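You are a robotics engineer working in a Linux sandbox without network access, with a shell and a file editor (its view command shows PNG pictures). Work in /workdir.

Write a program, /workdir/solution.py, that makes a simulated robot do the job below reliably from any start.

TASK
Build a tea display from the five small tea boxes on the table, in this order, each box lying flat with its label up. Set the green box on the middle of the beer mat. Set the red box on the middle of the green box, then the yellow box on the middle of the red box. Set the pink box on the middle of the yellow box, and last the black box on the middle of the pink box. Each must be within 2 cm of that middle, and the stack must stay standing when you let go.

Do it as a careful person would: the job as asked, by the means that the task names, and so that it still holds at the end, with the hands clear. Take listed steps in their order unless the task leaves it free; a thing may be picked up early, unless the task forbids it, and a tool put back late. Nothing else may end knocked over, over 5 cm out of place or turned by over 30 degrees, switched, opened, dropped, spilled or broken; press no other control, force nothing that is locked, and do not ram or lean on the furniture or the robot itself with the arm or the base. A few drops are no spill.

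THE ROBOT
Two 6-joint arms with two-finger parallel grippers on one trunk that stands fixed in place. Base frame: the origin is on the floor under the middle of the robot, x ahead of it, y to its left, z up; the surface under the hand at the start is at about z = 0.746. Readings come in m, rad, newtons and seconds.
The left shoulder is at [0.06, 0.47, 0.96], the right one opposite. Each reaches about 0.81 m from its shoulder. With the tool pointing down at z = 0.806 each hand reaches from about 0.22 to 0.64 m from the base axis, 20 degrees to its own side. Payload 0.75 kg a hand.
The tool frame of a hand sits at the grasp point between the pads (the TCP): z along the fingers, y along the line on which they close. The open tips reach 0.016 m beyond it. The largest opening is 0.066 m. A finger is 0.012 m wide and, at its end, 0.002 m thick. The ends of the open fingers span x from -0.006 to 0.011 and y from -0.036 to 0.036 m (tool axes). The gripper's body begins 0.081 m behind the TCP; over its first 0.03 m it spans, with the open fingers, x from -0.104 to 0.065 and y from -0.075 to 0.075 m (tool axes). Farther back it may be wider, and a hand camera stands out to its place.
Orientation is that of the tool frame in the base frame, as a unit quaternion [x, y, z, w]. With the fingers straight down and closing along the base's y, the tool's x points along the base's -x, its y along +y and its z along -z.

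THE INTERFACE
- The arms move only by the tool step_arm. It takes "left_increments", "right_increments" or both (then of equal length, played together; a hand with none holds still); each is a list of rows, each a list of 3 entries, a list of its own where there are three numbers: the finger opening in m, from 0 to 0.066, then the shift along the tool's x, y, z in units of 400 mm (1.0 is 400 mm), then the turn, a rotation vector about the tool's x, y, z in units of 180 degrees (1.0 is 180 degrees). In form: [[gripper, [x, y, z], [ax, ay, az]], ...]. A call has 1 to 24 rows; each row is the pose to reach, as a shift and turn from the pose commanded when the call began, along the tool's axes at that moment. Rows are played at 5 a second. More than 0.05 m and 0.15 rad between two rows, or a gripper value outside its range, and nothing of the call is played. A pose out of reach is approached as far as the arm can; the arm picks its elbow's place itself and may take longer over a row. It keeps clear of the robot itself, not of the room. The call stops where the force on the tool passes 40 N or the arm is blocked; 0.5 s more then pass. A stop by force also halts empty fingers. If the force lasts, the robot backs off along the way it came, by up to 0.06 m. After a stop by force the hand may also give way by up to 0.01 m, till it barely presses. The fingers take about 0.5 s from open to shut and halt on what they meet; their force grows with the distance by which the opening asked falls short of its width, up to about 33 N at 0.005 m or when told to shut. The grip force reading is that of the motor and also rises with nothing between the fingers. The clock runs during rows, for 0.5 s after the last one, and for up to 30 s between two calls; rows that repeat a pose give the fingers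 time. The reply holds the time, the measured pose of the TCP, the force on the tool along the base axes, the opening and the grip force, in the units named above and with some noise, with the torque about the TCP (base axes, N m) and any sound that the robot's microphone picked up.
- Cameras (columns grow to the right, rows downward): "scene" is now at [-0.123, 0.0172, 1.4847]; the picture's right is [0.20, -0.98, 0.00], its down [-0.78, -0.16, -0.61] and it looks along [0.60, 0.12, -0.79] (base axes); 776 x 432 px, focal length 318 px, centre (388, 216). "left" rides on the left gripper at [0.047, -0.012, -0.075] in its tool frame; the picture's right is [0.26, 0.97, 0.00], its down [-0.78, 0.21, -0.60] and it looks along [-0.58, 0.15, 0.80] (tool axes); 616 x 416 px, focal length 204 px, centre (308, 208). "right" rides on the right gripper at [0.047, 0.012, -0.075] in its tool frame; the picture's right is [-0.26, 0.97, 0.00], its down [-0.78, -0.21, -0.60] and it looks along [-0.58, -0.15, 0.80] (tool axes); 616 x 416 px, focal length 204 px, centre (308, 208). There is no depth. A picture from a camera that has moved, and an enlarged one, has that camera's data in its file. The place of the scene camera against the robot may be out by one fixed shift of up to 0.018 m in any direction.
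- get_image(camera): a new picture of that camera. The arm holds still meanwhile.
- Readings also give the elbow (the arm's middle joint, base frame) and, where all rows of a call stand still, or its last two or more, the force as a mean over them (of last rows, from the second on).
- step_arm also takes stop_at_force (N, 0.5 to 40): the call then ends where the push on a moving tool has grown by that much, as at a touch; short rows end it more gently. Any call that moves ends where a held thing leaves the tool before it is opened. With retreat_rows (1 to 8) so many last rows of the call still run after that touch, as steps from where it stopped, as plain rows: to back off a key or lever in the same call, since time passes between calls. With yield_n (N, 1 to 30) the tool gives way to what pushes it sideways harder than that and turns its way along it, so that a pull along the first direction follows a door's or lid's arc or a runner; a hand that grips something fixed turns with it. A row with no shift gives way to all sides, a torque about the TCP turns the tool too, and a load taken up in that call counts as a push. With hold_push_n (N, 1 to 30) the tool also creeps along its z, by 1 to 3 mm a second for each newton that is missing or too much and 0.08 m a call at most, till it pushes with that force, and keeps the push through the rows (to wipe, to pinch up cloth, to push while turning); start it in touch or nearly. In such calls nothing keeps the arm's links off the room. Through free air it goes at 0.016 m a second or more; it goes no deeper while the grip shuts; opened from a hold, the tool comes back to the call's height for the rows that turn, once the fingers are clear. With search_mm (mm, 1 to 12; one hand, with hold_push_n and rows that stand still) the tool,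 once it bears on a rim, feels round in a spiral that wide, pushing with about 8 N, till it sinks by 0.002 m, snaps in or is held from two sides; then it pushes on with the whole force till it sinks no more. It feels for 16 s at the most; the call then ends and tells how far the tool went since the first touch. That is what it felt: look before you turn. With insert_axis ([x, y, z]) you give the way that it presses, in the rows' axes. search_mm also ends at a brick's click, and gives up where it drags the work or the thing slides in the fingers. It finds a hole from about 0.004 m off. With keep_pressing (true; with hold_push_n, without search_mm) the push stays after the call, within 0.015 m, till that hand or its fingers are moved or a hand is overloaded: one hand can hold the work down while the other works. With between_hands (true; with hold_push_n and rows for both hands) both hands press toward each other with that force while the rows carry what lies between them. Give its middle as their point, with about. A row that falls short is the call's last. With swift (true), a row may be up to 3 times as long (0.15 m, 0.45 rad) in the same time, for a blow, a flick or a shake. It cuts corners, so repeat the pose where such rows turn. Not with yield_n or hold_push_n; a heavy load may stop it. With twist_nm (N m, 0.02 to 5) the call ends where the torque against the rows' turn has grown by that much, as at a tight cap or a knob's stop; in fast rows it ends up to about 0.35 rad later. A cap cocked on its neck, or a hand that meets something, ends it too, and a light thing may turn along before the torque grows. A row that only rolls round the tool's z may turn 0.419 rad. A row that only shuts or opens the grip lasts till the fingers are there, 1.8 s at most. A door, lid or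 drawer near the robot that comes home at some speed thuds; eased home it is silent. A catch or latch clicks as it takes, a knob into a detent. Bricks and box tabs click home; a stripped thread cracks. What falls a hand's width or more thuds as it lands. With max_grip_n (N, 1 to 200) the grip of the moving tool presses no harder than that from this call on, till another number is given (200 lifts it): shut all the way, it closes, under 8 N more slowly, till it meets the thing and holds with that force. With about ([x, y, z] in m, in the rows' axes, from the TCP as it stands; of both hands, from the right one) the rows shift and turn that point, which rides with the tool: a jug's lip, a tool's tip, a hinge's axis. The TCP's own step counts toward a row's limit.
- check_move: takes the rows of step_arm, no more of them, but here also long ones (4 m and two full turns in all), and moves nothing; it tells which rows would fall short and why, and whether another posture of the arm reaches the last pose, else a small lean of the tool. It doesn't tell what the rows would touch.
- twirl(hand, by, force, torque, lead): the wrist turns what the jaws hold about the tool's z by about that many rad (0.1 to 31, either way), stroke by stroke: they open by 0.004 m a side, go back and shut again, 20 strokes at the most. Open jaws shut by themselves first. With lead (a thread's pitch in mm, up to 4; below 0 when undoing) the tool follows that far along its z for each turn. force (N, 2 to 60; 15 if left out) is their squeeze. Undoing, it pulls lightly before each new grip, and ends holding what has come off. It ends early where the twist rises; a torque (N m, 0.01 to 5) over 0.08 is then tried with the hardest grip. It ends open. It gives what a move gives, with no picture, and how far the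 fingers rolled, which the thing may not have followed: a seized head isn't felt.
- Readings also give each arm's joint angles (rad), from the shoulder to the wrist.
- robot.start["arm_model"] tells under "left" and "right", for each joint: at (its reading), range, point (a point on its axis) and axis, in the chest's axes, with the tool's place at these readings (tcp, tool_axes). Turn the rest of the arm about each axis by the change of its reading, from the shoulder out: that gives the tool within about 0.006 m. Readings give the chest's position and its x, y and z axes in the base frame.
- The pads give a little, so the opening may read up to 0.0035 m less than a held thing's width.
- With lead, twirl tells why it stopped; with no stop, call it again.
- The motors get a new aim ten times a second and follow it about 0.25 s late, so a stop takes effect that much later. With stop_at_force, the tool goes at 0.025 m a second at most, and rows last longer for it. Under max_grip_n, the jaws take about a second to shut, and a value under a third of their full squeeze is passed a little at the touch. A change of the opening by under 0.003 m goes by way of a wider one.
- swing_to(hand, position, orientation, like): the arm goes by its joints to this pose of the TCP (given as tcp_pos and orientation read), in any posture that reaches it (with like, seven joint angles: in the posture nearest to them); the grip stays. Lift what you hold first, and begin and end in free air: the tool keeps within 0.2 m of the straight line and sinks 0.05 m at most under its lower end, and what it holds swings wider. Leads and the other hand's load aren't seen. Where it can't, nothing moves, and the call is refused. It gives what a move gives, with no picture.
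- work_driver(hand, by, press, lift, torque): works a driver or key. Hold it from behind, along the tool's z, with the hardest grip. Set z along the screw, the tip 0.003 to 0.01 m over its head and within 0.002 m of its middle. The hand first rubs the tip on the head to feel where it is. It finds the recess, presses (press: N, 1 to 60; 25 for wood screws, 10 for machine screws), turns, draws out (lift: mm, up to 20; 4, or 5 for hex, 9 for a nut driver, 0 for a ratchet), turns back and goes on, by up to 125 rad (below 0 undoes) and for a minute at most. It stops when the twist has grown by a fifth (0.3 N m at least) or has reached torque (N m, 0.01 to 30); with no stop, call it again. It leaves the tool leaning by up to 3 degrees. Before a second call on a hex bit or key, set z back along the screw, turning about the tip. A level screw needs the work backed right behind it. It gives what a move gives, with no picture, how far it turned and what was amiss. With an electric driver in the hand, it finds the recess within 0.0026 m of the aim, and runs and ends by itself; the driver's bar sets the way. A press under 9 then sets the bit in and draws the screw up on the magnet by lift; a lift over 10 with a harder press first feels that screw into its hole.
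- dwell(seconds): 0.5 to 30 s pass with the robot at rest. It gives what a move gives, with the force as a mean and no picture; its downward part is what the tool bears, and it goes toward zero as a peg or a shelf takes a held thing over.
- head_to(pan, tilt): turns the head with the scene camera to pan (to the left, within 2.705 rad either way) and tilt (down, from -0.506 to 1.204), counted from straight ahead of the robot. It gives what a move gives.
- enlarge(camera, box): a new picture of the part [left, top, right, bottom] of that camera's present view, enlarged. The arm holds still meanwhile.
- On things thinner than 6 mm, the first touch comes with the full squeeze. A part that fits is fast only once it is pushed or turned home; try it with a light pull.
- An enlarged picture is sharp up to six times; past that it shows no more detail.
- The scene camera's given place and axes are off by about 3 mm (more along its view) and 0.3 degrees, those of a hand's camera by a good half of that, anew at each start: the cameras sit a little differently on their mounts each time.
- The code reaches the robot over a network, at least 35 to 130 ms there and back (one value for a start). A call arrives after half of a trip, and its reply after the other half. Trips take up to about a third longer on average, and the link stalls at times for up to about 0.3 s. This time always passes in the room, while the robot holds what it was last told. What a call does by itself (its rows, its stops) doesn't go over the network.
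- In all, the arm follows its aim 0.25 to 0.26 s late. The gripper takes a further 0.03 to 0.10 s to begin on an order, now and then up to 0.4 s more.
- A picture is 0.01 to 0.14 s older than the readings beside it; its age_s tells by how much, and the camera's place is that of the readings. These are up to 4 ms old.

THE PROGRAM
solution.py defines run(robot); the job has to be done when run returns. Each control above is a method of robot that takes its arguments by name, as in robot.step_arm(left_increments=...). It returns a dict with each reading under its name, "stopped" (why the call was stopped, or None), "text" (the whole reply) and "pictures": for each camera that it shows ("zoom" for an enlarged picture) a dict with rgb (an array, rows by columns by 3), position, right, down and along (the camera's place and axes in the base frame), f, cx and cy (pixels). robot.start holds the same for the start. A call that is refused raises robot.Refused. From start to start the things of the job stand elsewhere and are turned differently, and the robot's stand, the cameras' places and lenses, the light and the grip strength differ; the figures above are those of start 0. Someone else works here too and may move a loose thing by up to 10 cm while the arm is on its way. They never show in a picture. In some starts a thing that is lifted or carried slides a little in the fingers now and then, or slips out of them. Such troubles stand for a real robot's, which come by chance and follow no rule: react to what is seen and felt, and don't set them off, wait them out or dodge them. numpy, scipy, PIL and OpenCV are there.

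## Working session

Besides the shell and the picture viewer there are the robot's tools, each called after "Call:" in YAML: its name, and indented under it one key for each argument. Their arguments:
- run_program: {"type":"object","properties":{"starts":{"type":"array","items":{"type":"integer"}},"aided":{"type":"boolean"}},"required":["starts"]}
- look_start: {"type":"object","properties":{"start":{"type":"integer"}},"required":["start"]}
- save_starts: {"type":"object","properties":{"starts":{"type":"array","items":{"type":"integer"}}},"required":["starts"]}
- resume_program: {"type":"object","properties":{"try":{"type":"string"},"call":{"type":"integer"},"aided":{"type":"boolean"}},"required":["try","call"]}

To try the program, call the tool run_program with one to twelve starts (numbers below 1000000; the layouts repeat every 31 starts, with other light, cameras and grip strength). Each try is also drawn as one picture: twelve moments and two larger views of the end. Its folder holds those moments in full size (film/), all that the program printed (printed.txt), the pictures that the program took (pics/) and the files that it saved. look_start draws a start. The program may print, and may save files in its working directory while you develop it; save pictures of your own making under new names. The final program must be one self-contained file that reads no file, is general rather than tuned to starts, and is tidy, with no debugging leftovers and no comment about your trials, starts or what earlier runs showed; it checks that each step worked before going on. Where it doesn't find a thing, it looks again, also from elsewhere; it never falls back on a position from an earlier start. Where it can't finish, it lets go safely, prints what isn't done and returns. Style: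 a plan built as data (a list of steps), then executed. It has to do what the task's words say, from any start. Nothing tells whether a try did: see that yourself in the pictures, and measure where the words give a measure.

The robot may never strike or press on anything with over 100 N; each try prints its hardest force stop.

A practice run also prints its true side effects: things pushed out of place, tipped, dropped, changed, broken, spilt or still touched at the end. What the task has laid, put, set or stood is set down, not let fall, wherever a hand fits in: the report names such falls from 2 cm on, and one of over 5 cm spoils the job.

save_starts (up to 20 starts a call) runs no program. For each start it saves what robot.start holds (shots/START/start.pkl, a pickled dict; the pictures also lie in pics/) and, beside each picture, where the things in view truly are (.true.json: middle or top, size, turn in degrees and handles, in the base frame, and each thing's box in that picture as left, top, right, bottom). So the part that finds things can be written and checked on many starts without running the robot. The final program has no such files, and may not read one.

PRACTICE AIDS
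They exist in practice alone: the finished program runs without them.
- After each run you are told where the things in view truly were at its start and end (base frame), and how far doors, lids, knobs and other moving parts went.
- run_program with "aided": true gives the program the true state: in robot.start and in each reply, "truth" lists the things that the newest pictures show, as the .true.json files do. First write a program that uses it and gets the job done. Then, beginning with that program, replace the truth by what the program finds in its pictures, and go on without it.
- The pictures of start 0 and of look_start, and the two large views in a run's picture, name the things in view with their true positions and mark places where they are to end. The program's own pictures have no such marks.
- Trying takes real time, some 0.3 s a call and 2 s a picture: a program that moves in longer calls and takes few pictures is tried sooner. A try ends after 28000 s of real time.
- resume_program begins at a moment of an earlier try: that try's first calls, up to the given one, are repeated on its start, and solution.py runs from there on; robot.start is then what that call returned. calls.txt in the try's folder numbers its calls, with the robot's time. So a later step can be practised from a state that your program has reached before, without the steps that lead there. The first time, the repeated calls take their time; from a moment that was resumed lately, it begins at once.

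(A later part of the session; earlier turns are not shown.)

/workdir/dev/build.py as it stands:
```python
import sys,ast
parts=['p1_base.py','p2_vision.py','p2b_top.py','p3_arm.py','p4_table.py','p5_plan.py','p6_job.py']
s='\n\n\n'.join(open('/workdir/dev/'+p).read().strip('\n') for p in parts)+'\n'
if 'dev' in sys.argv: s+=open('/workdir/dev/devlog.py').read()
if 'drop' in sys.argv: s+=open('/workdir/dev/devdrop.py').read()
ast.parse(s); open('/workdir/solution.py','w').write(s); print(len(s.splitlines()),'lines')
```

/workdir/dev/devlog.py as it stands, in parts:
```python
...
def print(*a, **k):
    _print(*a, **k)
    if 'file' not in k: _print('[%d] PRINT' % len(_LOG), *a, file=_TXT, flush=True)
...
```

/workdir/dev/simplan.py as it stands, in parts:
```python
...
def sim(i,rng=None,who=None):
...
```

Call:
run_program:
  starts: [10,12,13,15,17,18]
  aided: true

```text
start 10: the program ran to its end; ended at 433 s after 253 calls; force stops 0; side effects: none; picture: runs/037_start10/film.png
truly, at the start (base frame, m): mint packet middle [0.583, -0.031, 0.76], turned 61.0 degrees; beer mat middle [0.628, 0.166, 0.747], turned 88.0 degrees; rooibos packet middle [0.691, 0.332, 0.76], turned -2.0 degrees; linden packet middle [0.422, 0.112, 0.76], turned 92.0 degrees; jasmine packet middle [0.486, 0.313, 0.76], turned -161.0 degrees; black tea packet middle [0.258, 0.217, 0.76], turned -96.0 degrees
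truly, at the end (base frame, m): mint packet middle [0.631, 0.164, 0.762], turned 62.0 degrees; beer mat middle [0.631, 0.164, 0.747], turned 89.0 degrees; rooibos packet middle [0.632, 0.163, 0.79], turned 63.0 degrees; linden packet middle [0.633, 0.162, 0.818], turned 33.0 degrees; jasmine packet middle [0.634, 0.161, 0.846], turned -146.0 degrees; black tea packet middle [0.635, 0.162, 0.874], turned -147.0 degrees
Trying again, as the left hand is empty.
Trying again, as the left hand is empty.
Trying again, as the left hand is empty.
The display stands.

start 12: the program ran to its end; ended at 368 s after 207 calls; force stops 0; side effects: jasmine packet was dropped, not set down; picture: runs/037_start12/film.png
truly, at the start (base frame, m): mint packet middle [0.604, -0.06, 0.76], turned 57.0 degrees; beer mat middle [0.629, 0.125, 0.747], turned -24.0 degrees; rooibos packet middle [0.469, 0.221, 0.76], turned 111.0 degrees; linden packet middle [0.405, -0.05, 0.76], turned -6.0 degrees; jasmine packet middle [0.332, 0.249, 0.76], turned 42.0 degrees; black tea packet middle [0.395, 0.051, 0.76], turned 54.0 degrees; table menu middle [0.77, 0.274, 0.816], turned -90.0 degrees
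truly, at the end (base frame, m): mint packet middle [0.631, 0.127, 0.762], turned 32.0 degrees; beer mat middle [0.632, 0.124, 0.747], turned -24.0 degrees; rooibos packet middle [0.629, 0.126, 0.79], turned 61.0 degrees; linden packet middle [0.628, 0.123, 0.818], turned 61.0 degrees; jasmine packet middle [0.63, 0.126, 0.846], turned 31.0 degrees; black tea packet middle [0.63, 0.126, 0.874], turned 32.0 degrees
Trying again, as the left hand is empty.
Trying again, as the left hand is empty.
The display stands.

start 13: the program ran to its end; ended at 340 s after 179 calls; force stops 0; side effects: jasmine packet tipped; jasmine packet was dropped, not set down; picture: runs/037_start13/film.png
truly, at the start (base frame, m): mint packet middle [0.636, -0.086, 0.76], turned -66.0 degrees; beer mat middle [0.448, 0.125, 0.747], turned 2.0 degrees; rooibos packet middle [0.591, 0.058, 0.76], turned 143.0 degrees; linden packet middle [0.449, -0.289, 0.76], turned 86.0 degrees; jasmine packet middle [0.466, 0.247, 0.76], turned 105.0 degrees; black tea packet middle [0.372, -0.047, 0.76], turned 21.0 degrees; table menu middle [0.79, 0.14, 0.816], turned -90.0 degrees
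truly, at the end (base frame, m): mint packet middle [0.447, 0.123, 0.762], turned -32.0 degrees; beer mat middle [0.451, 0.125, 0.747], turned 1.0 degrees; rooibos packet middle [0.445, 0.123, 0.79], turned 147.0 degrees; linden packet middle [0.444, 0.122, 0.818], turned 148.0 degrees; jasmine packet middle [0.51, 0.163, 0.778], turned 22.0 degrees; black tea packet middle [0.372, -0.047, 0.76], turned 21.0 degrees
Trying again, as the right hand is empty.
Trying again, as the left hand is empty.
Not done: pink onto yellow
Not done: black onto pink

start 15: the program ran to its end; ended at 360 s after 208 calls; force stops 0; side effects: jasmine packet was dropped, not set down; picture: runs/037_start15/film.png
truly, at the start (base frame, m): mint packet middle [0.542, -0.009, 0.76], turned 114.0 degrees; beer mat middle [0.385, 0.12, 0.747], turned 77.0 degrees; rooibos packet middle [0.519, 0.155, 0.76], turned 44.0 degrees; linden packet middle [0.436, -0.113, 0.76], turned -175.0 degrees; jasmine packet middle [0.328, 0.355, 0.76], turned -138.0 degrees; black tea packet middle [0.265, 0.131, 0.76], turned -139.0 degrees; table menu middle [0.683, 0.24, 0.816], turned -90.0 degrees; pepper pot middle [0.703, 0.07, 0.785], turned 90.0 degrees; salt cellar middle [0.703, 0.12, 0.785], turned 90.0 degrees
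truly, at the end (base frame, m): mint packet middle [0.385, 0.121, 0.762], turned 150.0 degrees; beer mat middle [0.387, 0.123, 0.747], turned 77.0 degrees; rooibos packet middle [0.384, 0.122, 0.79], turned 42.0 degrees; linden packet middle [0.385, 0.125, 0.818], turned 151.0 degrees; jasmine packet middle [0.384, 0.124, 0.846], turned -165.0 degrees; black tea packet middle [0.382, 0.124, 0.874], turned -166.0 degrees
Trying again, as the left hand is empty.
Trying again, as the left hand is empty.
Trying again, as the left hand is empty.
The display stands.

start 17: the program ran to its end; ended at 481 s after 256 calls; force stops 0; side effects: none; picture: runs/037_start17/film.png
truly, at the start (base frame, m): mint packet middle [0.527, 0.279, 0.76], turned 0.0 degrees; beer mat middle [0.496, 0.05, 0.747], turned -24.0 degrees; rooibos packet middle [0.454, -0.075, 0.76], turned 150.0 degrees; linden packet middle [0.749, 0.327, 0.76], turned 111.0 degrees; jasmine packet middle [0.657, -0.176, 0.76], turned -143.0 degrees; black tea packet middle [0.635, 0.062, 0.76], turned 166.0 degrees; table menu middle [0.309, -0.09, 0.816], turned 90.0 degrees; salt cellar middle [0.289, 0.03, 0.785], turned -90.0 degrees; pepper pot middle [0.289, 0.08, 0.785], turned -90.0 degrees
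truly, at the end (base frame, m): mint packet middle [0.496, 0.05, 0.762], turned 47.0 degrees; beer mat middle [0.499, 0.048, 0.747], turned -23.0 degrees; rooibos packet middle [0.498, 0.055, 0.79], turned 141.0 degrees; linden packet middle [0.499, 0.054, 0.818], turned 18.0 degrees; jasmine packet middle [0.502, 0.053, 0.846], turned -40.0 degrees; black tea packet middle [0.502, 0.053, 0.874], turned -133.0 degrees
Trying again, as the right hand is empty.
Trying again, as the right hand is empty.
Trying again, as the right hand is empty.
The display stands.

start 18: the program ran to its end; ended at 531 s after 297 calls; force stops 0; side effects: none; picture: runs/037_start18/film.png
truly, at the start (base frame, m): mint packet middle [0.654, -0.115, 0.76], turned 65.0 degrees; beer mat middle [0.596, 0.058, 0.747], turned -89.0 degrees; rooibos packet middle [0.553, 0.222, 0.76], turned 72.0 degrees; linden packet middle [0.471, -0.075, 0.76], turned -50.0 degrees; jasmine packet middle [0.365, 0.268, 0.76], turned 88.0 degrees; black tea packet middle [0.317, 0.157, 0.76], turned -29.0 degrees
truly, at the end (base frame, m): mint packet middle [0.595, 0.059, 0.762], turned -129.0 degrees; beer mat middle [0.595, 0.058, 0.747], turned -91.0 degrees; rooibos packet middle [0.597, 0.057, 0.79], turned 51.0 degrees; linden packet middle [0.596, 0.056, 0.818], turned 81.0 degrees; jasmine packet middle [0.596, 0.055, 0.846], turned 80.0 degrees; black tea packet middle [0.594, 0.053, 0.874], turned 81.0 degrees
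Trying again, as the left hand is empty.
Trying again, as the left hand is empty.
Trying again, as the left hand is empty.
The display stands.
```

```bash
cd /workdir; python3 dev/build.py
```

```text
1339 lines
```

```bash
cd /workdir; for s in 10 12 13 15 17 18; do echo "== $s"; grep -A12 "TIP" runs/037_start$s/dev.txt | grep -c TIP; grep SURVEY runs/037_start$s/dev.txt | grep -oE "[a-z]{3} \([^)]*\) yaw [-0-9.]+ tilt [1-9][0-9.]+" | uniq; done; ls runs/037_start13/pics/*zoom.png | tail -5;  f=$(ls runs/037_start13/pics/*zoom.png | tail -4 | head -1); cp $f dev/a.png
```

```text
== 10
3
== 12
3
== 13
2
== 15
3
== 17
3
== 18
3
runs/037_start13/pics/140_zoom.png
runs/037_start13/pics/164_zoom.png
runs/037_start13/pics/165_zoom.png
runs/037_start13/pics/169_zoom.png
runs/037_start13/pics/172_zoom.png
```

View /workdir/dev/a.png

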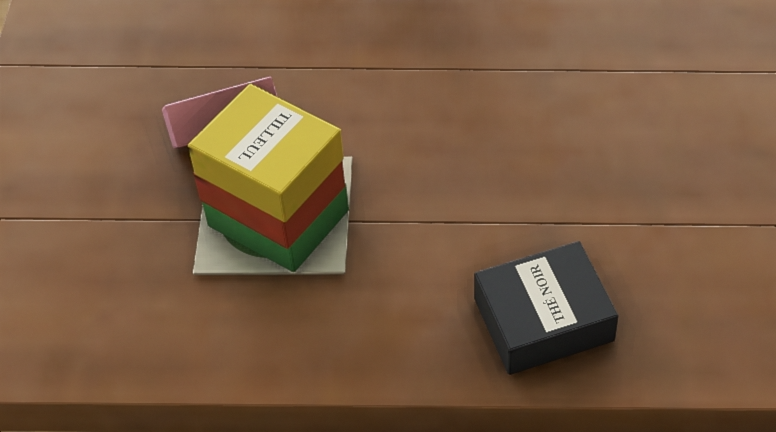

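```bash
cd /workdir; python3 dev/build.py dev
```

```text
1436 lines
```

Call:
run_program:
  starts: [112,113,114,115,116,117,118,119,120,121,122,123]
  aided: true

```text
start 112: the program ran to its end; ended at 269 s after 154 calls; force stops 0; side effects: none; picture: runs/038_start112/film.png
truly, at the start (base frame, m): mint packet middle [0.511, -0.202, 0.76], turned -149.0 degrees; beer mat middle [0.564, -0.058, 0.747], turned 119.0 degrees; rooibos packet middle [0.486, 0.172, 0.76], turned -78.0 degrees; linden packet middle [0.394, -0.198, 0.76], turned -66.0 degrees; jasmine packet middle [0.34, 0.117, 0.76], turned 72.0 degrees; black tea packet middle [0.42, -0.017, 0.76], turned 130.0 degrees
truly, at the end (base frame, m): mint packet middle [0.565, -0.056, 0.762], turned -52.0 degrees; beer mat middle [0.564, -0.057, 0.747], turned 119.0 degrees; rooibos packet middle [0.564, -0.055, 0.79], turned -81.0 degrees; linden packet middle [0.563, -0.056, 0.818], turned -52.0 degrees; jasmine packet middle [0.564, -0.056, 0.846], turned 44.0 degrees; black tea packet middle [0.564, -0.057, 0.874], turned 128.0 degrees
The display stands.

start 113: the program ran to its end; ended at 313 s after 178 calls; force stops 0; side effects: none; picture: runs/038_start113/film.png
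truly, at the start (base frame, m): mint packet middle [0.703, -0.263, 0.76], turned 3.0 degrees; beer mat middle [0.555, -0.025, 0.747], turned 163.0 degrees; rooibos packet middle [0.505, 0.131, 0.76], turned -149.0 degrees; linden packet middle [0.392, -0.19, 0.76], turned -115.0 degrees; jasmine packet middle [0.367, 0.196, 0.76], turned -7.0 degrees; black tea packet middle [0.333, -0.002, 0.76], turned 49.0 degrees
truly, at the end (base frame, m): mint packet middle [0.554, -0.026, 0.762], turned -49.0 degrees; beer mat middle [0.557, -0.023, 0.747], turned 163.0 degrees; rooibos packet middle [0.556, -0.027, 0.79], turned -134.0 degrees; linden packet middle [0.556, -0.029, 0.818], turned -49.0 degrees; jasmine packet middle [0.556, -0.029, 0.846], turned 45.0 degrees; black tea packet middle [0.554, -0.029, 0.874], turned -49.0 degrees
Trying again, as green is not where it was.
The display stands.

start 114: the program ran to its end; ended at 252 s after 155 calls; force stops 0; side effects: none; picture: runs/038_start114/film.png
truly, at the start (base frame, m): mint packet middle [0.584, -0.164, 0.76], turned -102.0 degrees; beer mat middle [0.6, 0.116, 0.747], turned -179.0 degrees; rooibos packet middle [0.51, 0.25, 0.76], turned -16.0 degrees; linden packet middle [0.465, 0.053, 0.76], turned -54.0 degrees; jasmine packet middle [0.437, 0.153, 0.76], turned 171.0 degrees; black tea packet middle [0.326, 0.098, 0.76], turned -127.0 degrees
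truly, at the end (base frame, m): mint packet middle [0.597, 0.118, 0.762], turned 59.0 degrees; beer mat middle [0.6, 0.116, 0.747], turned -179.0 degrees; rooibos packet middle [0.599, 0.119, 0.79], turned 58.0 degrees; linden packet middle [0.598, 0.12, 0.818], turned -122.0 degrees; jasmine packet middle [0.598, 0.121, 0.846], turned -122.0 degrees; black tea packet middle [0.597, 0.123, 0.874], turned -121.0 degrees
The display stands.

start 115: the program ran to its end; ended at 275 s after 158 calls; force stops 0; side effects: none; picture: runs/038_start115/film.png
truly, at the start (base frame, m): mint packet middle [0.547, -0.062, 0.76], turned -152.0 degrees; beer mat middle [0.638, 0.077, 0.747], turned -113.0 degrees; rooibos packet middle [0.609, 0.287, 0.76], turned -158.0 degrees; linden packet middle [0.421, -0.157, 0.76], turned -14.0 degrees; jasmine packet middle [0.363, 0.293, 0.76], turned -176.0 degrees; black tea packet middle [0.38, 0.132, 0.76], turned 101.0 degrees
truly, at the end (base frame, m): mint packet middle [0.641, 0.077, 0.762], turned -123.0 degrees; beer mat middle [0.638, 0.077, 0.747], turned -113.0 degrees; rooibos packet middle [0.639, 0.074, 0.79], turned -123.0 degrees; linden packet middle [0.638, 0.075, 0.818], turned 57.0 degrees; jasmine packet middle [0.639, 0.075, 0.846], turned -123.0 degrees; black tea packet middle [0.639, 0.076, 0.874], turned 57.0 degrees
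The display stands.

start 116: the program ran to its end; ended at 246 s after 137 calls; force stops 0; side effects: none; picture: runs/038_start116/film.png
truly, at the start (base frame, m): mint packet middle [0.694, -0.282, 0.76], turned 86.0 degrees; beer mat middle [0.6, -0.038, 0.747], turned -155.0 degrees; rooibos packet middle [0.557, 0.095, 0.76], turned -26.0 degrees; linden packet middle [0.489, -0.318, 0.76], turned 56.0 degrees; jasmine packet middle [0.436, -0.089, 0.76], turned -24.0 degrees; black tea packet middle [0.431, -0.179, 0.76], turned 89.0 degrees
truly, at the end (base frame, m): mint packet middle [0.597, -0.039, 0.762], turned 126.0 degrees; beer mat middle [0.603, -0.036, 0.747], turned -155.0 degrees; rooibos packet middle [0.597, -0.039, 0.79], turned -52.0 degrees; linden packet middle [0.598, -0.039, 0.818], turned 128.0 degrees; jasmine packet middle [0.599, -0.039, 0.846], turned -52.0 degrees; black tea packet middle [0.602, -0.039, 0.874], turned 128.0 degrees
The display stands.

start 117: the program ran to its end; ended at 256 s after 143 calls; force stops 0; side effects: none; picture: runs/038_start117/film.png
truly, at the start (base frame, m): mint packet middle [0.555, -0.042, 0.76], turned -90.0 degrees; beer mat middle [0.594, 0.129, 0.747], turned -171.0 degrees; rooibos packet middle [0.657, 0.247, 0.76], turned 25.0 degrees; linden packet middle [0.347, -0.024, 0.76], turned 91.0 degrees; jasmine packet middle [0.449, 0.312, 0.76], turned -76.0 degrees; black tea packet middle [0.419, 0.108, 0.76], turned 109.0 degrees; table menu middle [0.82, 0.252, 0.816], turned -90.0 degrees
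truly, at the end (base frame, m): mint packet middle [0.595, 0.128, 0.762], turned -123.0 degrees; beer mat middle [0.597, 0.127, 0.747], turned -171.0 degrees; rooibos packet middle [0.593, 0.127, 0.79], turned 57.0 degrees; linden packet middle [0.593, 0.127, 0.818], turned 58.0 degrees; jasmine packet middle [0.591, 0.126, 0.846], turned -122.0 degrees; black tea packet middle [0.589, 0.125, 0.874], turned 58.0 degrees
The display stands.

start 118: the program ran to its end; ended at 236 s after 141 calls; force stops 0; side effects: none; picture: runs/038_start118/film.png
truly, at the start (base frame, m): mint packet middle [0.64, -0.1, 0.76], turned 23.0 degrees; beer mat middle [0.604, 0.101, 0.747], turned -40.0 degrees; rooibos packet middle [0.475, 0.348, 0.76], turned -82.0 degrees; linden packet middle [0.385, -0.128, 0.76], turned 5.0 degrees; jasmine packet middle [0.444, 0.127, 0.76], turned 105.0 degrees; black tea packet middle [0.332, 0.13, 0.76], turned 119.0 degrees
truly, at the end (base frame, m): mint packet middle [0.602, 0.103, 0.762], turned 57.0 degrees; beer mat middle [0.605, 0.1, 0.747], turned -40.0 degrees; rooibos packet middle [0.603, 0.102, 0.79], turned -123.0 degrees; linden packet middle [0.603, 0.101, 0.818], turned 29.0 degrees; jasmine packet middle [0.605, 0.102, 0.846], turned 57.0 degrees; black tea packet middle [0.604, 0.103, 0.874], turned 57.0 degrees
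The display stands.

start 119: the program ran to its end; ended at 242 s after 141 calls; force stops 0; side effects: none; picture: runs/038_start119/film.png
truly, at the start (base frame, m): mint packet middle [0.69, -0.203, 0.76], turned -139.0 degrees; beer mat middle [0.495, -0.015, 0.747], turned -121.0 degrees; rooibos packet middle [0.491, 0.125, 0.76], turned 48.0 degrees; linden packet middle [0.372, -0.132, 0.76], turned 53.0 degrees; jasmine packet middle [0.516, 0.23, 0.76], turned -93.0 degrees; black tea packet middle [0.327, 0.033, 0.76], turned 16.0 degrees
truly, at the end (base frame, m): mint packet middle [0.495, -0.017, 0.762], turned -45.0 degrees; beer mat middle [0.496, -0.014, 0.747], turned -121.0 degrees; rooibos packet middle [0.497, -0.018, 0.79], turned 41.0 degrees; linden packet middle [0.498, -0.017, 0.818], turned 136.0 degrees; jasmine packet middle [0.497, -0.018, 0.846], turned -139.0 degrees; black tea packet middle [0.498, -0.018, 0.874], turned -44.0 degrees
The display stands.

start 120: the program ran to its end; ended at 232 s after 137 calls; force stops 0; side effects: none; picture: runs/038_start120/film.png
truly, at the start (base frame, m): mint packet middle [0.491, -0.001, 0.76], turned 114.0 degrees; beer mat middle [0.509, 0.194, 0.747], turned -147.0 degrees; rooibos packet middle [0.545, 0.313, 0.76], turned -91.0 degrees; linden packet middle [0.395, -0.151, 0.76], turned 20.0 degrees; jasmine packet middle [0.263, 0.303, 0.76], turned 3.0 degrees; black tea packet middle [0.251, 0.053, 0.76], turned 74.0 degrees; table menu middle [0.696, 0.24, 0.816], turned -90.0 degrees; salt cellar middle [0.716, 0.12, 0.785], turned 90.0 degrees; pepper pot middle [0.716, 0.07, 0.785], turned 90.0 degrees
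truly, at the end (base frame, m): mint packet middle [0.509, 0.194, 0.762], turned 59.0 degrees; beer mat middle [0.51, 0.193, 0.747], turned -147.0 degrees; rooibos packet middle [0.511, 0.194, 0.79], turned -121.0 degrees; linden packet middle [0.511, 0.195, 0.818], turned 2.0 degrees; jasmine packet middle [0.512, 0.194, 0.846], turned 59.0 degrees; black tea packet middle [0.513, 0.193, 0.874], turned 59.0 degrees
The display stands.

start 121: the program ran to its end; ended at 248 s after 151 calls; force stops 0; side effects: none; picture: runs/038_start121/film.png
truly, at the start (base frame, m): mint packet middle [0.672, -0.147, 0.76], turned 143.0 degrees; beer mat middle [0.504, -0.014, 0.747], turned 63.0 degrees; rooibos packet middle [0.646, 0.176, 0.76], turned 31.0 degrees; linden packet middle [0.362, -0.103, 0.76], turned 143.0 degrees; jasmine packet middle [0.351, 0.247, 0.76], turned -148.0 degrees; black tea packet middle [0.336, 0.153, 0.76], turned -84.0 degrees; table menu middle [0.82, 0.235, 0.816], turned -90.0 degrees; salt cellar middle [0.84, 0.115, 0.785], turned 90.0 degrees
truly, at the end (base frame, m): mint packet middle [0.501, -0.016, 0.762], turned 106.0 degrees; beer mat middle [0.505, -0.015, 0.747], turned 63.0 degrees; rooibos packet middle [0.502, -0.016, 0.79], turned 43.0 degrees; linden packet middle [0.502, -0.018, 0.818], turned 134.0 degrees; jasmine packet middle [0.501, -0.017, 0.846], turned -137.0 degrees; black tea packet middle [0.5, -0.016, 0.874], turned -136.0 degrees
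Trying again, as red is not where it was.
The display stands.

start 122: the program ran to its end; ended at 270 s after 155 calls; force stops 0; side effects: none; picture: runs/038_start122/film.png
truly, at the start (base frame, m): mint packet middle [0.489, -0.215, 0.76], turned -13.0 degrees; beer mat middle [0.605, 0.101, 0.747], turned -102.0 degrees; rooibos packet middle [0.609, 0.241, 0.76], turned 88.0 degrees; linden packet middle [0.384, -0.12, 0.76], turned -179.0 degrees; jasmine packet middle [0.45, 0.292, 0.76], turned 142.0 degrees; black tea packet middle [0.364, -0.031, 0.76], turned 74.0 degrees
truly, at the end (base frame, m): mint packet middle [0.605, 0.102, 0.762], turned 55.0 degrees; beer mat middle [0.605, 0.101, 0.747], turned -102.0 degrees; rooibos packet middle [0.606, 0.1, 0.79], turned 55.0 degrees; linden packet middle [0.606, 0.101, 0.818], turned -125.0 degrees; jasmine packet middle [0.606, 0.101, 0.846], turned 56.0 degrees; black tea packet middle [0.604, 0.101, 0.874], turned 56.0 degrees
Trying again, as green is not where it was.
The display stands.

start 123: the program ran to its end; ended at 263 s after 155 calls; force stops 0; side effects: none; picture: runs/038_start123/film.png
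truly, at the start (base frame, m): mint packet middle [0.503, -0.261, 0.76], turned -11.0 degrees; beer mat middle [0.48, -0.15, 0.747], turned 90.0 degrees; rooibos packet middle [0.578, -0.051, 0.76], turned -166.0 degrees; linden packet middle [0.252, -0.294, 0.76], turned -162.0 degrees; jasmine packet middle [0.391, 0.057, 0.76], turned -175.0 degrees; black tea packet middle [0.391, -0.193, 0.76], turned 21.0 degrees
truly, at the end (base frame, m): mint packet middle [0.486, -0.149, 0.762], turned -52.0 degrees; beer mat middle [0.482, -0.149, 0.747], turned 90.0 degrees; rooibos packet middle [0.486, -0.149, 0.79], turned 100.0 degrees; linden packet middle [0.486, -0.149, 0.818], turned 99.0 degrees; jasmine packet middle [0.485, -0.15, 0.846], turned 99.0 degrees; black tea packet middle [0.485, -0.148, 0.874], turned -81.0 degrees
The display stands.
```

```bash
cd /workdir/dev; cat dist.py; echo ----; cat simplan.py; echo ----; python3 dist.py 2>&1 | tail -50
```

```text
import re,glob,sys,numpy as np
S=np.array([[.06,.47],[.06,-.47]])
for f in sorted(glob.glob('../runs/*/dev.txt')):
    last=None; moved=None; arm=None
    for l in open(f):
        if 'SURVEY' in l:
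            cur={m[0]:np.array([float(x) for x in m[1:]]) for m in re.findall(r'(\w\w\w) \(([-\d.]+) ([-\d.]+) ([-\d.]+)\) yaw ([-\d.]+)',l)}
            if last:
                for n in cur:
                    if n in last and np.linalg.norm(cur[n][:2]-last[n][:2])>.02 and (n!=moved or tr):
                        d=cur[n]-last[n]; print(f.split('/')[2],n,'target',moved,arm,last[n][:2].round(2),'d',d[:3].round(3),'len %.3f'%np.linalg.norm(d[:2]),'dyaw %.0f'%((d[3]+90)%180-90),'r %.2f->%.2f'%tuple(np.linalg.norm(S-p[:2],axis=1).min() for p in (last[n],cur[n])))
            last=cur; tr=False
        m=re.search(r'(SLIDE|CARRY) (\w\w\w)\w* (\w+)',l)
        if m: moved=m[2]; arm=m[3]
        if 'PRINT' in l: tr=True
----
import sys,time,pickle,numpy as np
for f in ('p1_base.py','p2_vision.py','p2b_top.py','p3_arm.py','p4_table.py','p5_plan.py'): exec(open(f).read())
from common import start,truth
class R: pass
W=pickle.load(open('worlds.pkl','rb'))
def world(i,rng=None):
    r=R(); r.start=start(i); T=truth(i); tb=Table(r)
    tb.things={n:pose(rot_z(T[n]['yaw']*DEG),T[n]['centre']) for n in BOXES+['mat']}
    tb.top=W[i%31][0]
    tb.clutter=[Solid(*c) for c in W[i%31][1] if min(apart(c[0],t) for t in tb.things.values())>.06]
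    return tb,[Arm(r,s) for s in SHOULDERS]
def sim(i,rng=None,who=None):
    tb,arms=world(i); out=[]; t0=time.time(); tm=0
    if rng is not None and who is None: who=rng.choice(BOXES)
    for k in range(25):
        todo=list(itertools.dropwhile(tb.is_done,PLAN))
        if not todo: break
        s=todo[0]
        if who==s.box:
            for _ in range(100):
                c=shifted(tb.things[who],rng.uniform(.05,.1)*ahead(rng.uniform(0,7)))
                if tb.depth_inside(c[:3,3])>0.035 and min(apart(c,t) for n,t in tb.things.items() if n!=who)>.09: tb.things[who]=c; out.append('~'+who); break
            who=None
        t1=time.time(); m=choose_move(tb,arms,todo); tm=max(tm,time.time()-t1)
        if m is None:
            p=tb.things[s.box][:3,3]; out.append('STUCK '+s.box+str(np.round(p[:2],2))+'r=%.3f'%min(norm((p-S)[:2]) for S in SHOULDERS.values())+str(np.round(tb.things['mat'][:2,3],2))); break
        s=Step(m.box,None)
        if isinstance(m,Slide):
            d=m.shift; tb.things[s.box]=shifted(tb.things[s.box],.9*d); out.append('%s:%s%s%d/%d(%.2f)'%(s.box[0],'S' if m.opening==SHUT else 'P',m.arm.side[0],100*norm(d)+.5,lean_of(m.way[0])/DEG+.5,m.arm.joints_at(m.way[0])[2]))
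        else:
            tb.things[s.box]=m.release@inv(m.grip)@tb.things[s.box]
            out.append('%s:%s%s%d(%.2f,%.2f)'%(s.box[0],'C' if m.onto else 'T',m.arm.side[0],lean_of(m.grip)/DEG+.5,m.arm.joints_at(m.grip)[2],m.arm.joints_at(m.release)[2]))
    print(i,'%.1f/%.1f'%(tm,time.time()-t0),' '.join(out),flush=True)
if __name__=='__main__':
    for i in range(31): sim(i,np.random.default_rng(i+100*int(sys.argv[1])) if len(sys.argv)>1 else None)
----
008_start6 red target red left [0.65 0.25] d [-0.082  0.039  0.   ] len 0.091 dyaw -7 r 0.63->0.54
012_start11 gre target gre right [ 0.66 -0.08] d [0.08  0.001 0.   ] len 0.080 dyaw 2 r 0.71->0.78
012_start13 gre target gre right [ 0.64 -0.08] d [-0.06  -0.027  0.   ] len 0.065 dyaw 1 r 0.70->0.64
012_start19 pin target pin left [0.35 0.13] d [-0.015 -0.08   0.   ] len 0.081 dyaw -5 r 0.45->0.50
016_start9 mat target None None [0.48 0.16] d [-0.033  0.002  0.   ] len 0.033 dyaw -1 r 0.52->0.49
021_start1 red target red left [0.6  0.21] d [ 0.053 -0.042  0.   ] len 0.068 dyaw 1 r 0.60->0.67
021_start21 pin target pin left [0.45 0.15] d [-0.064  0.057  0.   ] len 0.086 dyaw 1 r 0.50->0.41
021_start22 bla target bla left [0.39 0.14] d [-0.045  0.058  0.   ] len 0.074 dyaw 9 r 0.47->0.39
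021_start25 bla target bla left [0.35 0.13] d [0.046 0.038 0.   ] len 0.059 dyaw -2 r 0.45->0.45
021_start30 red target red right [ 0.59 -0.05] d [ 0.077 -0.044  0.   ] len 0.088 dyaw 2 r 0.68->0.72
022_start9 gre target None None [0.61 0.08] d [0.025 0.007 0.   ] len 0.026 dyaw -16 r 0.67->0.69
022_start9 mat target None None [0.48 0.16] d [0.062 0.069 0.   ] len 0.093 dyaw -18 r 0.52->0.54
022_start9 gre target None None [0.63 0.08] d [-0.026 -0.005  0.   ] len 0.026 dyaw -0 r 0.69->0.67
022_start9 gre target None None [0.61 0.08] d [-0.002  0.102  0.   ] len 0.102 dyaw 0 r 0.67->0.62
024_start11 gre target gre right [ 0.66 -0.08] d [ 0.092 -0.02   0.   ] len 0.094 dyaw -5 r 0.71->0.78
032_start36 gre target gre right [ 0.64 -0.13] d [0.054 0.062 0.   ] len 0.082 dyaw -6 r 0.67->0.75
032_start39 bla target bla right [ 0.3  -0.16] d [ 0.088 -0.049  0.   ] len 0.101 dyaw 5 r 0.39->0.42
032_start43 red target red left [0.49 0.22] d [-0.03   0.045  0.   ] len 0.054 dyaw 0 r 0.49->0.45
032_start7 gre target gre right [ 0.58 -0.29] d [0.064 0.013 0.   ] len 0.065 dyaw 2 r 0.55->0.61
032_start89 gre target gre left [ 0.49 -0.01] d [-0.03 -0.09  0.  ] len 0.095 dyaw 3 r 0.64->0.55
034_start0 red target red right [ 0.5  -0.09] d [ 0.157 -0.135  0.   ] len 0.207 dyaw 62 r 0.58->0.65
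034_start0 pin target pin left [0.53 0.07] d [-0.081  0.004  0.   ] len 0.081 dyaw -46 r 0.61->0.55
034_start0 bla target bla right [ 0.41 -0.09] d [0.013 0.061 0.   ] len 0.063 dyaw -0 r 0.51->0.57
034_start2 gre target gre right [ 0.61 -0.29] d [0.03 0.13 0.  ] len 0.133 dyaw -86 r 0.58->0.66
034_start5 yel target yel right [ 0.44 -0.23] d [0.005 0.054 0.   ] len 0.054 dyaw -40 r 0.45->0.49
034_start6 yel target yel left [ 0.34 -0.1 ] d [ 0.018 -0.093  0.   ] len 0.095 dyaw 2 r 0.46->0.40
034_start6 pin target pin left [0.45 0.3 ] d [ 0.207 -0.15   0.   ] len 0.256 dyaw -63 r 0.42->0.67
034_start8 red target red right [ 0.54 -0.17] d [-0.084 -0.048  0.   ] len 0.097 dyaw 4 r 0.57->0.47
034_start8 yel target yel right [ 0.25 -0.26] d [0.012 0.021 0.   ] len 0.024 dyaw 0 r 0.28->0.31
034_start9 gre target gre left [0.61 0.08] d [-0.132  0.078  0.   ] len 0.153 dyaw -11 r 0.67->0.52
034_start9 pin target pin left [0.44 0.37] d [ 0.083 -0.158  0.   ] len 0.179 dyaw -32 r 0.39->0.53
037_start10 yel target yel left [0.42 0.11] d [0.244 0.146 0.   ] len 0.284 dyaw -30 r 0.51->0.64
037_start10 yel target yel left [0.67 0.25] d [-0.071 -0.168  0.   ] len 0.183 dyaw -2 r 0.64->0.66
037_start10 yel target yel left [0.57 0.06] d [0.048 0.182 0.   ] len 0.188 dyaw 11 r 0.66->0.60
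037_start12 pin target pin left [0.35 0.25] d [ 0.218 -0.218  0.   ] len 0.309 dyaw -30 r 0.36->0.67
037_start12 pin target pin left [0.57 0.04] d [0.095 0.199 0.   ] len 0.221 dyaw 0 r 0.67->0.65
037_start13 yel target yel right [ 0.45 -0.28] d [0.079 0.328 0.   ] len 0.337 dyaw 62 r 0.44->0.63
037_start13 pin target pin left [0.47 0.26] d [-0.024 -0.127  0.087] len 0.129 dyaw -55 r 0.46->0.51
037_start15 pin target pin left [0.33 0.35] d [-0.015 -0.339  0.   ] len 0.340 dyaw 1 r 0.30->0.53
037_start15 pin target pin left [0.32 0.01] d [0.14  0.179 0.   ] len 0.227 dyaw 0 r 0.53->0.49
037_start15 pin target pin left [0.47 0.21] d [-0.058 -0.011  0.   ] len 0.059 dyaw 29 r 0.49->0.45
037_start17 red target red right [ 0.51 -0.08] d [0.027 0.072 0.   ] len 0.077 dyaw -15 r 0.59->0.66
037_start17 red target red right [ 0.57 -0.04] d [-0.076 -0.011  0.   ] len 0.076 dyaw -25 r 0.67->0.60
037_start17 pin target pin right [ 0.57 -0.23] d [0.002 0.181 0.   ] len 0.181 dyaw -77 r 0.56->0.66
037_start18 yel target yel left [ 0.46 -0.06] d [0.168 0.182 0.   ] len 0.247 dyaw 53 r 0.57->0.66
037_start18 yel target yel left [0.62 0.18] d [ 0.002 -0.053  0.   ] len 0.053 dyaw 0 r 0.63->0.66
037_start18 yel target yel left [0.68 0.17] d [-0.15  -0.132  0.   ] len 0.200 dyaw -34 r 0.69->0.64
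038_start113 gre target gre right [ 0.72 -0.26] d [-0.002  0.098  0.   ] len 0.098 dyaw 2 r 0.69->0.72
038_start121 red target red left [0.67 0.18] d [ 0.008 -0.08   0.   ] len 0.080 dyaw 1 r 0.67->0.72
038_start122 gre target gre right [ 0.49 -0.22] d [-0.017 -0.075  0.   ] len 0.077 dyaw -1 r 0.49->0.45
```

```bash
cd /workdir/dev; cat > simfar.py <<'E'
import sys
sys.argv,seeds=sys.argv[:1],list(map(int,sys.argv[1:]))
from simplan import *
for seed in seeds:
    for i in range(31):
        print(seed,end=' '); sim(i,np.random.default_rng(i+100*seed),['green','red','green','yellow','red','pink','green','black'][seed%8])
E
OMP_NUM_THREADS=1 OPENBLAS_NUM_THREADS=1 nohup nice python3 simfar.py $(seq 16 39) > far1.txt 2>&1 &
sleep 2; echo started
```

```text
started
```

Call:
run_program:
  starts: [124,125,126,127,128,129,130,131,132,133,134,135]
  aided: true

```text
start 124: the program ran to its end; ended at 279 s after 165 calls; force stops 0; side effects: none; picture: runs/039_start124/film.png
truly, at the start (base frame, m): mint packet middle [0.621, -0.241, 0.76], turned 29.0 degrees; beer mat middle [0.623, -0.12, 0.747], turned -24.0 degrees; rooibos packet middle [0.499, -0.085, 0.76], turned -122.0 degrees; linden packet middle [0.515, -0.282, 0.76], turned -31.0 degrees; jasmine packet middle [0.52, 0.077, 0.76], turned -130.0 degrees; black tea packet middle [0.402, -0.079, 0.76], turned -164.0 degrees; pepper pot middle [0.79, -0.167, 0.785], turned 90.0 degrees
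truly, at the end (base frame, m): mint packet middle [0.622, -0.121, 0.762], turned -60.0 degrees; beer mat middle [0.624, -0.12, 0.747], turned -24.0 degrees; rooibos packet middle [0.624, -0.119, 0.79], turned -60.0 degrees; linden packet middle [0.625, -0.119, 0.818], turned -59.0 degrees; jasmine packet middle [0.626, -0.118, 0.846], turned 121.0 degrees; black tea packet middle [0.625, -0.118, 0.874], turned 121.0 degrees
The display stands.

start 125: the program ran to its end; ended at 235 s after 139 calls; force stops 0; side effects: none; picture: runs/039_start125/film.png
truly, at the start (base frame, m): mint packet middle [0.618, -0.085, 0.76], turned 86.0 degrees; beer mat middle [0.464, 0.193, 0.747], turned -87.0 degrees; rooibos packet middle [0.589, 0.205, 0.76], turned 22.0 degrees; linden packet middle [0.456, -0.064, 0.76], turned 173.0 degrees; jasmine packet middle [0.345, 0.243, 0.76], turned 52.0 degrees; black tea packet middle [0.326, 0.091, 0.76], turned -63.0 degrees
truly, at the end (base frame, m): mint packet middle [0.465, 0.189, 0.762], turned 113.0 degrees; beer mat middle [0.467, 0.191, 0.747], turned -87.0 degrees; rooibos packet middle [0.463, 0.189, 0.79], turned 55.0 degrees; linden packet middle [0.461, 0.19, 0.818], turned -154.0 degrees; jasmine packet middle [0.461, 0.189, 0.846], turned 55.0 degrees; black tea packet middle [0.459, 0.187, 0.874], turned -125.0 degrees
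The display stands.

start 126: the program ran to its end; ended at 312 s after 183 calls; force stops 0; side effects: none; picture: runs/039_start126/film.png
truly, at the start (base frame, m): mint packet middle [0.643, -0.263, 0.76], turned -147.0 degrees; beer mat middle [0.597, -0.052, 0.747], turned 63.0 degrees; rooibos packet middle [0.596, 0.069, 0.76], turned -160.0 degrees; linden packet middle [0.429, -0.169, 0.76], turned -49.0 degrees; jasmine packet middle [0.379, 0.071, 0.76], turned -26.0 degrees; black tea packet middle [0.399, -0.058, 0.76], turned 171.0 degrees
truly, at the end (base frame, m): mint packet middle [0.597, -0.052, 0.762], turned -53.0 degrees; beer mat middle [0.598, -0.051, 0.747], turned 63.0 degrees; rooibos packet middle [0.599, -0.052, 0.79], turned 157.0 degrees; linden packet middle [0.599, -0.055, 0.818], turned -23.0 degrees; jasmine packet middle [0.6, -0.056, 0.846], turned -53.0 degrees; black tea packet middle [0.597, -0.058, 0.874], turned 127.0 degrees
The display stands.

start 127: the program ran to its end; ended at 266 s after 152 calls; force stops 0; side effects: none; picture: runs/039_start127/film.png
truly, at the start (base frame, m): mint packet middle [0.516, -0.306, 0.76], turned -152.0 degrees; beer mat middle [0.525, -0.021, 0.747], turned -63.0 degrees; rooibos packet middle [0.653, 0.175, 0.76], turned -173.0 degrees; linden packet middle [0.388, -0.157, 0.76], turned -109.0 degrees; jasmine packet middle [0.407, 0.224, 0.76], turned 121.0 degrees; black tea packet middle [0.318, 0.057, 0.76], turned 23.0 degrees
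truly, at the end (base frame, m): mint packet middle [0.523, -0.024, 0.762], turned -48.0 degrees; beer mat middle [0.526, -0.02, 0.747], turned -63.0 degrees; rooibos packet middle [0.523, -0.024, 0.79], turned -136.0 degrees; linden packet middle [0.523, -0.026, 0.818], turned -48.0 degrees; jasmine packet middle [0.523, -0.025, 0.846], turned 44.0 degrees; black tea packet middle [0.523, -0.026, 0.874], turned -48.0 degrees
Trying again, as red is not where it was.
The display stands.

start 128: the program ran to its end; ended at 210 s after 126 calls; force stops 0; side effects: none; picture: runs/039_start128/film.png
truly, at the start (base frame, m): mint packet middle [0.586, 0.091, 0.76], turned -83.0 degrees; beer mat middle [0.398, 0.218, 0.747], turned -1.0 degrees; rooibos packet middle [0.544, 0.347, 0.76], turned 83.0 degrees; linden packet middle [0.354, -0.078, 0.76], turned 45.0 degrees; jasmine packet middle [0.354, 0.362, 0.76], turned 58.0 degrees; black tea packet middle [0.266, 0.216, 0.76], turned -27.0 degrees
truly, at the end (base frame, m): mint packet middle [0.402, 0.218, 0.762], turned 177.0 degrees; beer mat middle [0.401, 0.217, 0.747], turned -1.0 degrees; rooibos packet middle [0.403, 0.218, 0.79], turned 55.0 degrees; linden packet middle [0.402, 0.216, 0.818], turned 56.0 degrees; jasmine packet middle [0.403, 0.215, 0.846], turned 56.0 degrees; black tea packet middle [0.404, 0.213, 0.874], turned 56.0 degrees
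The display stands.

start 129: the program ran to its end; ended at 324 s after 183 calls; force stops 0; side effects: none; picture: runs/039_start129/film.png
truly, at the start (base frame, m): mint packet middle [0.639, -0.126, 0.76], turned -165.0 degrees; beer mat middle [0.649, 0.095, 0.747], turned 177.0 degrees; rooibos packet middle [0.649, 0.205, 0.76], turned -46.0 degrees; linden packet middle [0.431, -0.232, 0.76], turned 158.0 degrees; jasmine packet middle [0.464, 0.192, 0.76], turned 97.0 degrees; black tea packet middle [0.401, 0.034, 0.76], turned -38.0 degrees
truly, at the end (base frame, m): mint packet middle [0.647, 0.097, 0.762], turned -123.0 degrees; beer mat middle [0.651, 0.094, 0.747], turned 177.0 degrees; rooibos packet middle [0.647, 0.095, 0.79], turned -123.0 degrees; linden packet middle [0.647, 0.096, 0.818], turned 57.0 degrees; jasmine packet middle [0.646, 0.097, 0.846], turned 57.0 degrees; black tea packet middle [0.644, 0.097, 0.874], turned 57.0 degrees
The display stands.

start 130: the program ran to its end; ended at 306 s after 179 calls; force stops 0; side effects: none; picture: runs/039_start130/film.png
truly, at the start (base frame, m): mint packet middle [0.637, -0.11, 0.76], turned -174.0 degrees; beer mat middle [0.63, 0.083, 0.747], turned 160.0 degrees; rooibos packet middle [0.652, 0.255, 0.76], turned 108.0 degrees; linden packet middle [0.339, -0.094, 0.76], turned -155.0 degrees; jasmine packet middle [0.445, 0.302, 0.76], turned 122.0 degrees; black tea packet middle [0.352, 0.119, 0.76], turned 125.0 degrees
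truly, at the end (base frame, m): mint packet middle [0.63, 0.081, 0.762], turned -123.0 degrees; beer mat middle [0.632, 0.082, 0.747], turned 159.0 degrees; rooibos packet middle [0.631, 0.08, 0.79], turned 57.0 degrees; linden packet middle [0.631, 0.078, 0.818], turned -123.0 degrees; jasmine packet middle [0.629, 0.079, 0.846], turned 57.0 degrees; black tea packet middle [0.63, 0.08, 0.874], turned 57.0 degrees
The display stands.

start 131: the program ran to its end; ended at 357 s after 199 calls; force stops 0; side effects: none; picture: runs/039_start131/film.png
truly, at the start (base frame, m): mint packet middle [0.567, -0.279, 0.76], turned 107.0 degrees; beer mat middle [0.571, 0.027, 0.747], turned 8.0 degrees; rooibos packet middle [0.669, 0.135, 0.76], turned -94.0 degrees; linden packet middle [0.502, -0.116, 0.76], turned 129.0 degrees; jasmine packet middle [0.377, 0.176, 0.76], turned -130.0 degrees; black tea packet middle [0.374, 0.043, 0.76], turned -11.0 degrees
truly, at the end (base frame, m): mint packet middle [0.573, 0.024, 0.762], turned -104.0 degrees; beer mat middle [0.573, 0.023, 0.747], turned 8.0 degrees; rooibos packet middle [0.573, 0.025, 0.79], turned -101.0 degrees; linden packet middle [0.572, 0.026, 0.818], turned -129.0 degrees; jasmine packet middle [0.573, 0.026, 0.846], turned -129.0 degrees; black tea packet middle [0.572, 0.026, 0.874], turned 50.0 degrees
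Trying again, as yellow is not where it was.
The display stands.

start 132: the program ran to its end; ended at 342 s after 189 calls; force stops 0; side effects: none; picture: runs/039_start132/film.png
truly, at the start (base frame, m): mint packet middle [0.414, -0.438, 0.76], turned -31.0 degrees; beer mat middle [0.295, -0.353, 0.747], turned -44.0 degrees; rooibos packet middle [0.601, -0.113, 0.76], turned -130.0 degrees; linden packet middle [0.244, -0.254, 0.76], turned -38.0 degrees; jasmine packet middle [0.413, 0.031, 0.76], turned -105.0 degrees; black tea packet middle [0.3, -0.17, 0.76], turned -171.0 degrees; pepper pot middle [0.564, -0.482, 0.785], turned 45.0 degrees; salt cellar middle [0.6, -0.447, 0.785], turned 45.0 degrees; table menu middle [0.67, -0.348, 0.816], turned -135.0 degrees
truly, at the end (base frame, m): mint packet middle [0.295, -0.353, 0.762], turned -64.0 degrees; beer mat middle [0.295, -0.352, 0.747], turned -45.0 degrees; rooibos packet middle [0.294, -0.354, 0.79], turned -121.0 degrees; linden packet middle [0.295, -0.353, 0.818], turned -64.0 degrees; jasmine packet middle [0.294, -0.353, 0.846], turned -64.0 degrees; black tea packet middle [0.294, -0.353, 0.874], turned 116.0 degrees; pepper pot middle [0.564, -0.482, 0.785], turned 45.0 degrees; salt cellar middle [0.6, -0.447, 0.785], turned 45.0 degrees
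The display stands.

start 133: the program ran to its end; ended at 222 s after 133 calls; force stops 0; side effects: none; picture: runs/039_start133/film.png
truly, at the start (base frame, m): mint packet middle [0.591, 0.084, 0.76], turned -91.0 degrees; beer mat middle [0.467, 0.163, 0.747], turned 60.0 degrees; rooibos packet middle [0.613, 0.311, 0.76], turned 154.0 degrees; linden packet middle [0.359, -0.04, 0.76], turned 32.0 degrees; jasmine packet middle [0.428, 0.372, 0.76], turned 86.0 degrees; black tea packet middle [0.256, 0.216, 0.76], turned 51.0 degrees
truly, at the end (base frame, m): mint packet middle [0.468, 0.16, 0.762], turned -70.0 degrees; beer mat middle [0.47, 0.16, 0.747], turned 59.0 degrees; rooibos packet middle [0.469, 0.16, 0.79], turned 82.0 degrees; linden packet middle [0.47, 0.158, 0.818], turned 82.0 degrees; jasmine packet middle [0.47, 0.158, 0.846], turned 53.0 degrees; black tea packet middle [0.471, 0.158, 0.874], turned 53.0 degrees
Trying again, as pink is not where it was.
The display stands.

start 134: the program ran to its end; ended at 305 s after 176 calls; force stops 0; side effects: none; picture: runs/039_start134/film.png
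truly, at the start (base frame, m): mint packet middle [0.583, -0.031, 0.76], turned 61.0 degrees; beer mat middle [0.628, 0.166, 0.747], turned 88.0 degrees; rooibos packet middle [0.691, 0.332, 0.76], turned -2.0 degrees; linden packet middle [0.422, 0.112, 0.76], turned 92.0 degrees; jasmine packet middle [0.486, 0.313, 0.76], turned -161.0 degrees; black tea packet middle [0.258, 0.217, 0.76], turned -96.0 degrees
truly, at the end (base frame, m): mint packet middle [0.626, 0.165, 0.762], turned 60.0 degrees; beer mat middle [0.628, 0.166, 0.747], turned 88.0 degrees; rooibos packet middle [0.626, 0.163, 0.79], turned 62.0 degrees; linden packet middle [0.626, 0.163, 0.818], turned 63.0 degrees; jasmine packet middle [0.626, 0.163, 0.846], turned -118.0 degrees; black tea packet middle [0.626, 0.164, 0.874], turned -118.0 degrees
The display stands.

start 135: the program ran to its end; ended at 293 s after 173 calls; force stops 0; side effects: none; picture: runs/039_start135/film.png
truly, at the start (base frame, m): mint packet middle [0.637, -0.085, 0.76], turned 99.0 degrees; beer mat middle [0.602, 0.081, 0.747], turned 67.0 degrees; rooibos packet middle [0.631, 0.385, 0.76], turned -172.0 degrees; linden packet middle [0.521, -0.047, 0.76], turned 126.0 degrees; jasmine packet middle [0.369, 0.22, 0.76], turned -78.0 degrees; black tea packet middle [0.358, 0.02, 0.76], turned 23.0 degrees
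truly, at the end (base frame, m): mint packet middle [0.6, 0.083, 0.762], turned -125.0 degrees; beer mat middle [0.604, 0.08, 0.747], turned 67.0 degrees; rooibos packet middle [0.6, 0.083, 0.79], turned -125.0 degrees; linden packet middle [0.6, 0.083, 0.818], turned -126.0 degrees; jasmine packet middle [0.6, 0.084, 0.846], turned -124.0 degrees; black tea packet middle [0.599, 0.084, 0.874], turned 55.0 degrees
Trying again, as red is not where it was.
The display stands.
```

```bash
cd /workdir/dev; wc -l far1.txt; grep STUCK far1.txt | cut -c1-200
```

```text
172 far1.txt
16 11 14.0/14.0 ~green STUCK green[ 0.71 -0.02]r=0.790[0.6  0.08]
18 18 5.6/5.6 ~green STUCK green[ 0.74 -0.09]r=0.780[0.6  0.06]
18 26 5.3/5.3 ~green STUCK green[ 0.78 -0.18]r=0.779[ 0.5  -0.02]
19 17 14.0/24.3 g:Cl15(1.47,1.06) r:Sr3/12(1.21) r:Cr30(1.53,0.87) ~yellow STUCK yellow[0.83 0.28]r=0.790[0.5  0.05]
20 14 5.4/6.1 g:Cl38(0.97,0.99) ~red STUCK red[0.69 0.15]r=0.704[0.58 0.14]
```

```bash
cd /workdir/dev; wc -l far1.txt; pgrep -f simfar; grep STUCK far1.txt | cut -c1-200; wc -l ../solution.py
```

```text
327 far1.txt
5578
16 11 14.0/14.0 ~green STUCK green[ 0.71 -0.02]r=0.790[0.6  0.08]
18 18 5.6/5.6 ~green STUCK green[ 0.74 -0.09]r=0.780[0.6  0.06]
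18 26 5.3/5.3 ~green STUCK green[ 0.78 -0.18]r=0.779[ 0.5  -0.02]
19 17 14.0/24.3 g:Cl15(1.47,1.06) r:Sr3/12(1.21) r:Cr30(1.53,0.87) ~yellow STUCK yellow[0.83 0.28]r=0.790[0.5  0.05]
20 14 5.4/6.1 g:Cl38(0.97,0.99) ~red STUCK red[0.69 0.15]r=0.704[0.58 0.14]
22 11 6.2/6.2 ~green STUCK green[ 0.72 -0.05]r=0.782[0.6  0.08]
22 13 14.9/14.9 ~green STUCK green[ 0.73 -0.07]r=0.776[0.45 0.12]
22 26 10.5/10.5 ~green STUCK green[ 0.77 -0.19]r=0.765[ 0.5  -0.02]
24 28 4.9/4.9 ~green STUCK green[ 0.77 -0.14]r=0.783[ 0.5  -0.01]
26 11 11.7/11.7 ~green STUCK green[ 0.7  -0.03]r=0.782[0.6  0.08]
26 13 9.1/9.1 ~green STUCK green[ 0.73 -0.07]r=0.781[0.45 0.12]
1436 ../solution.py
```

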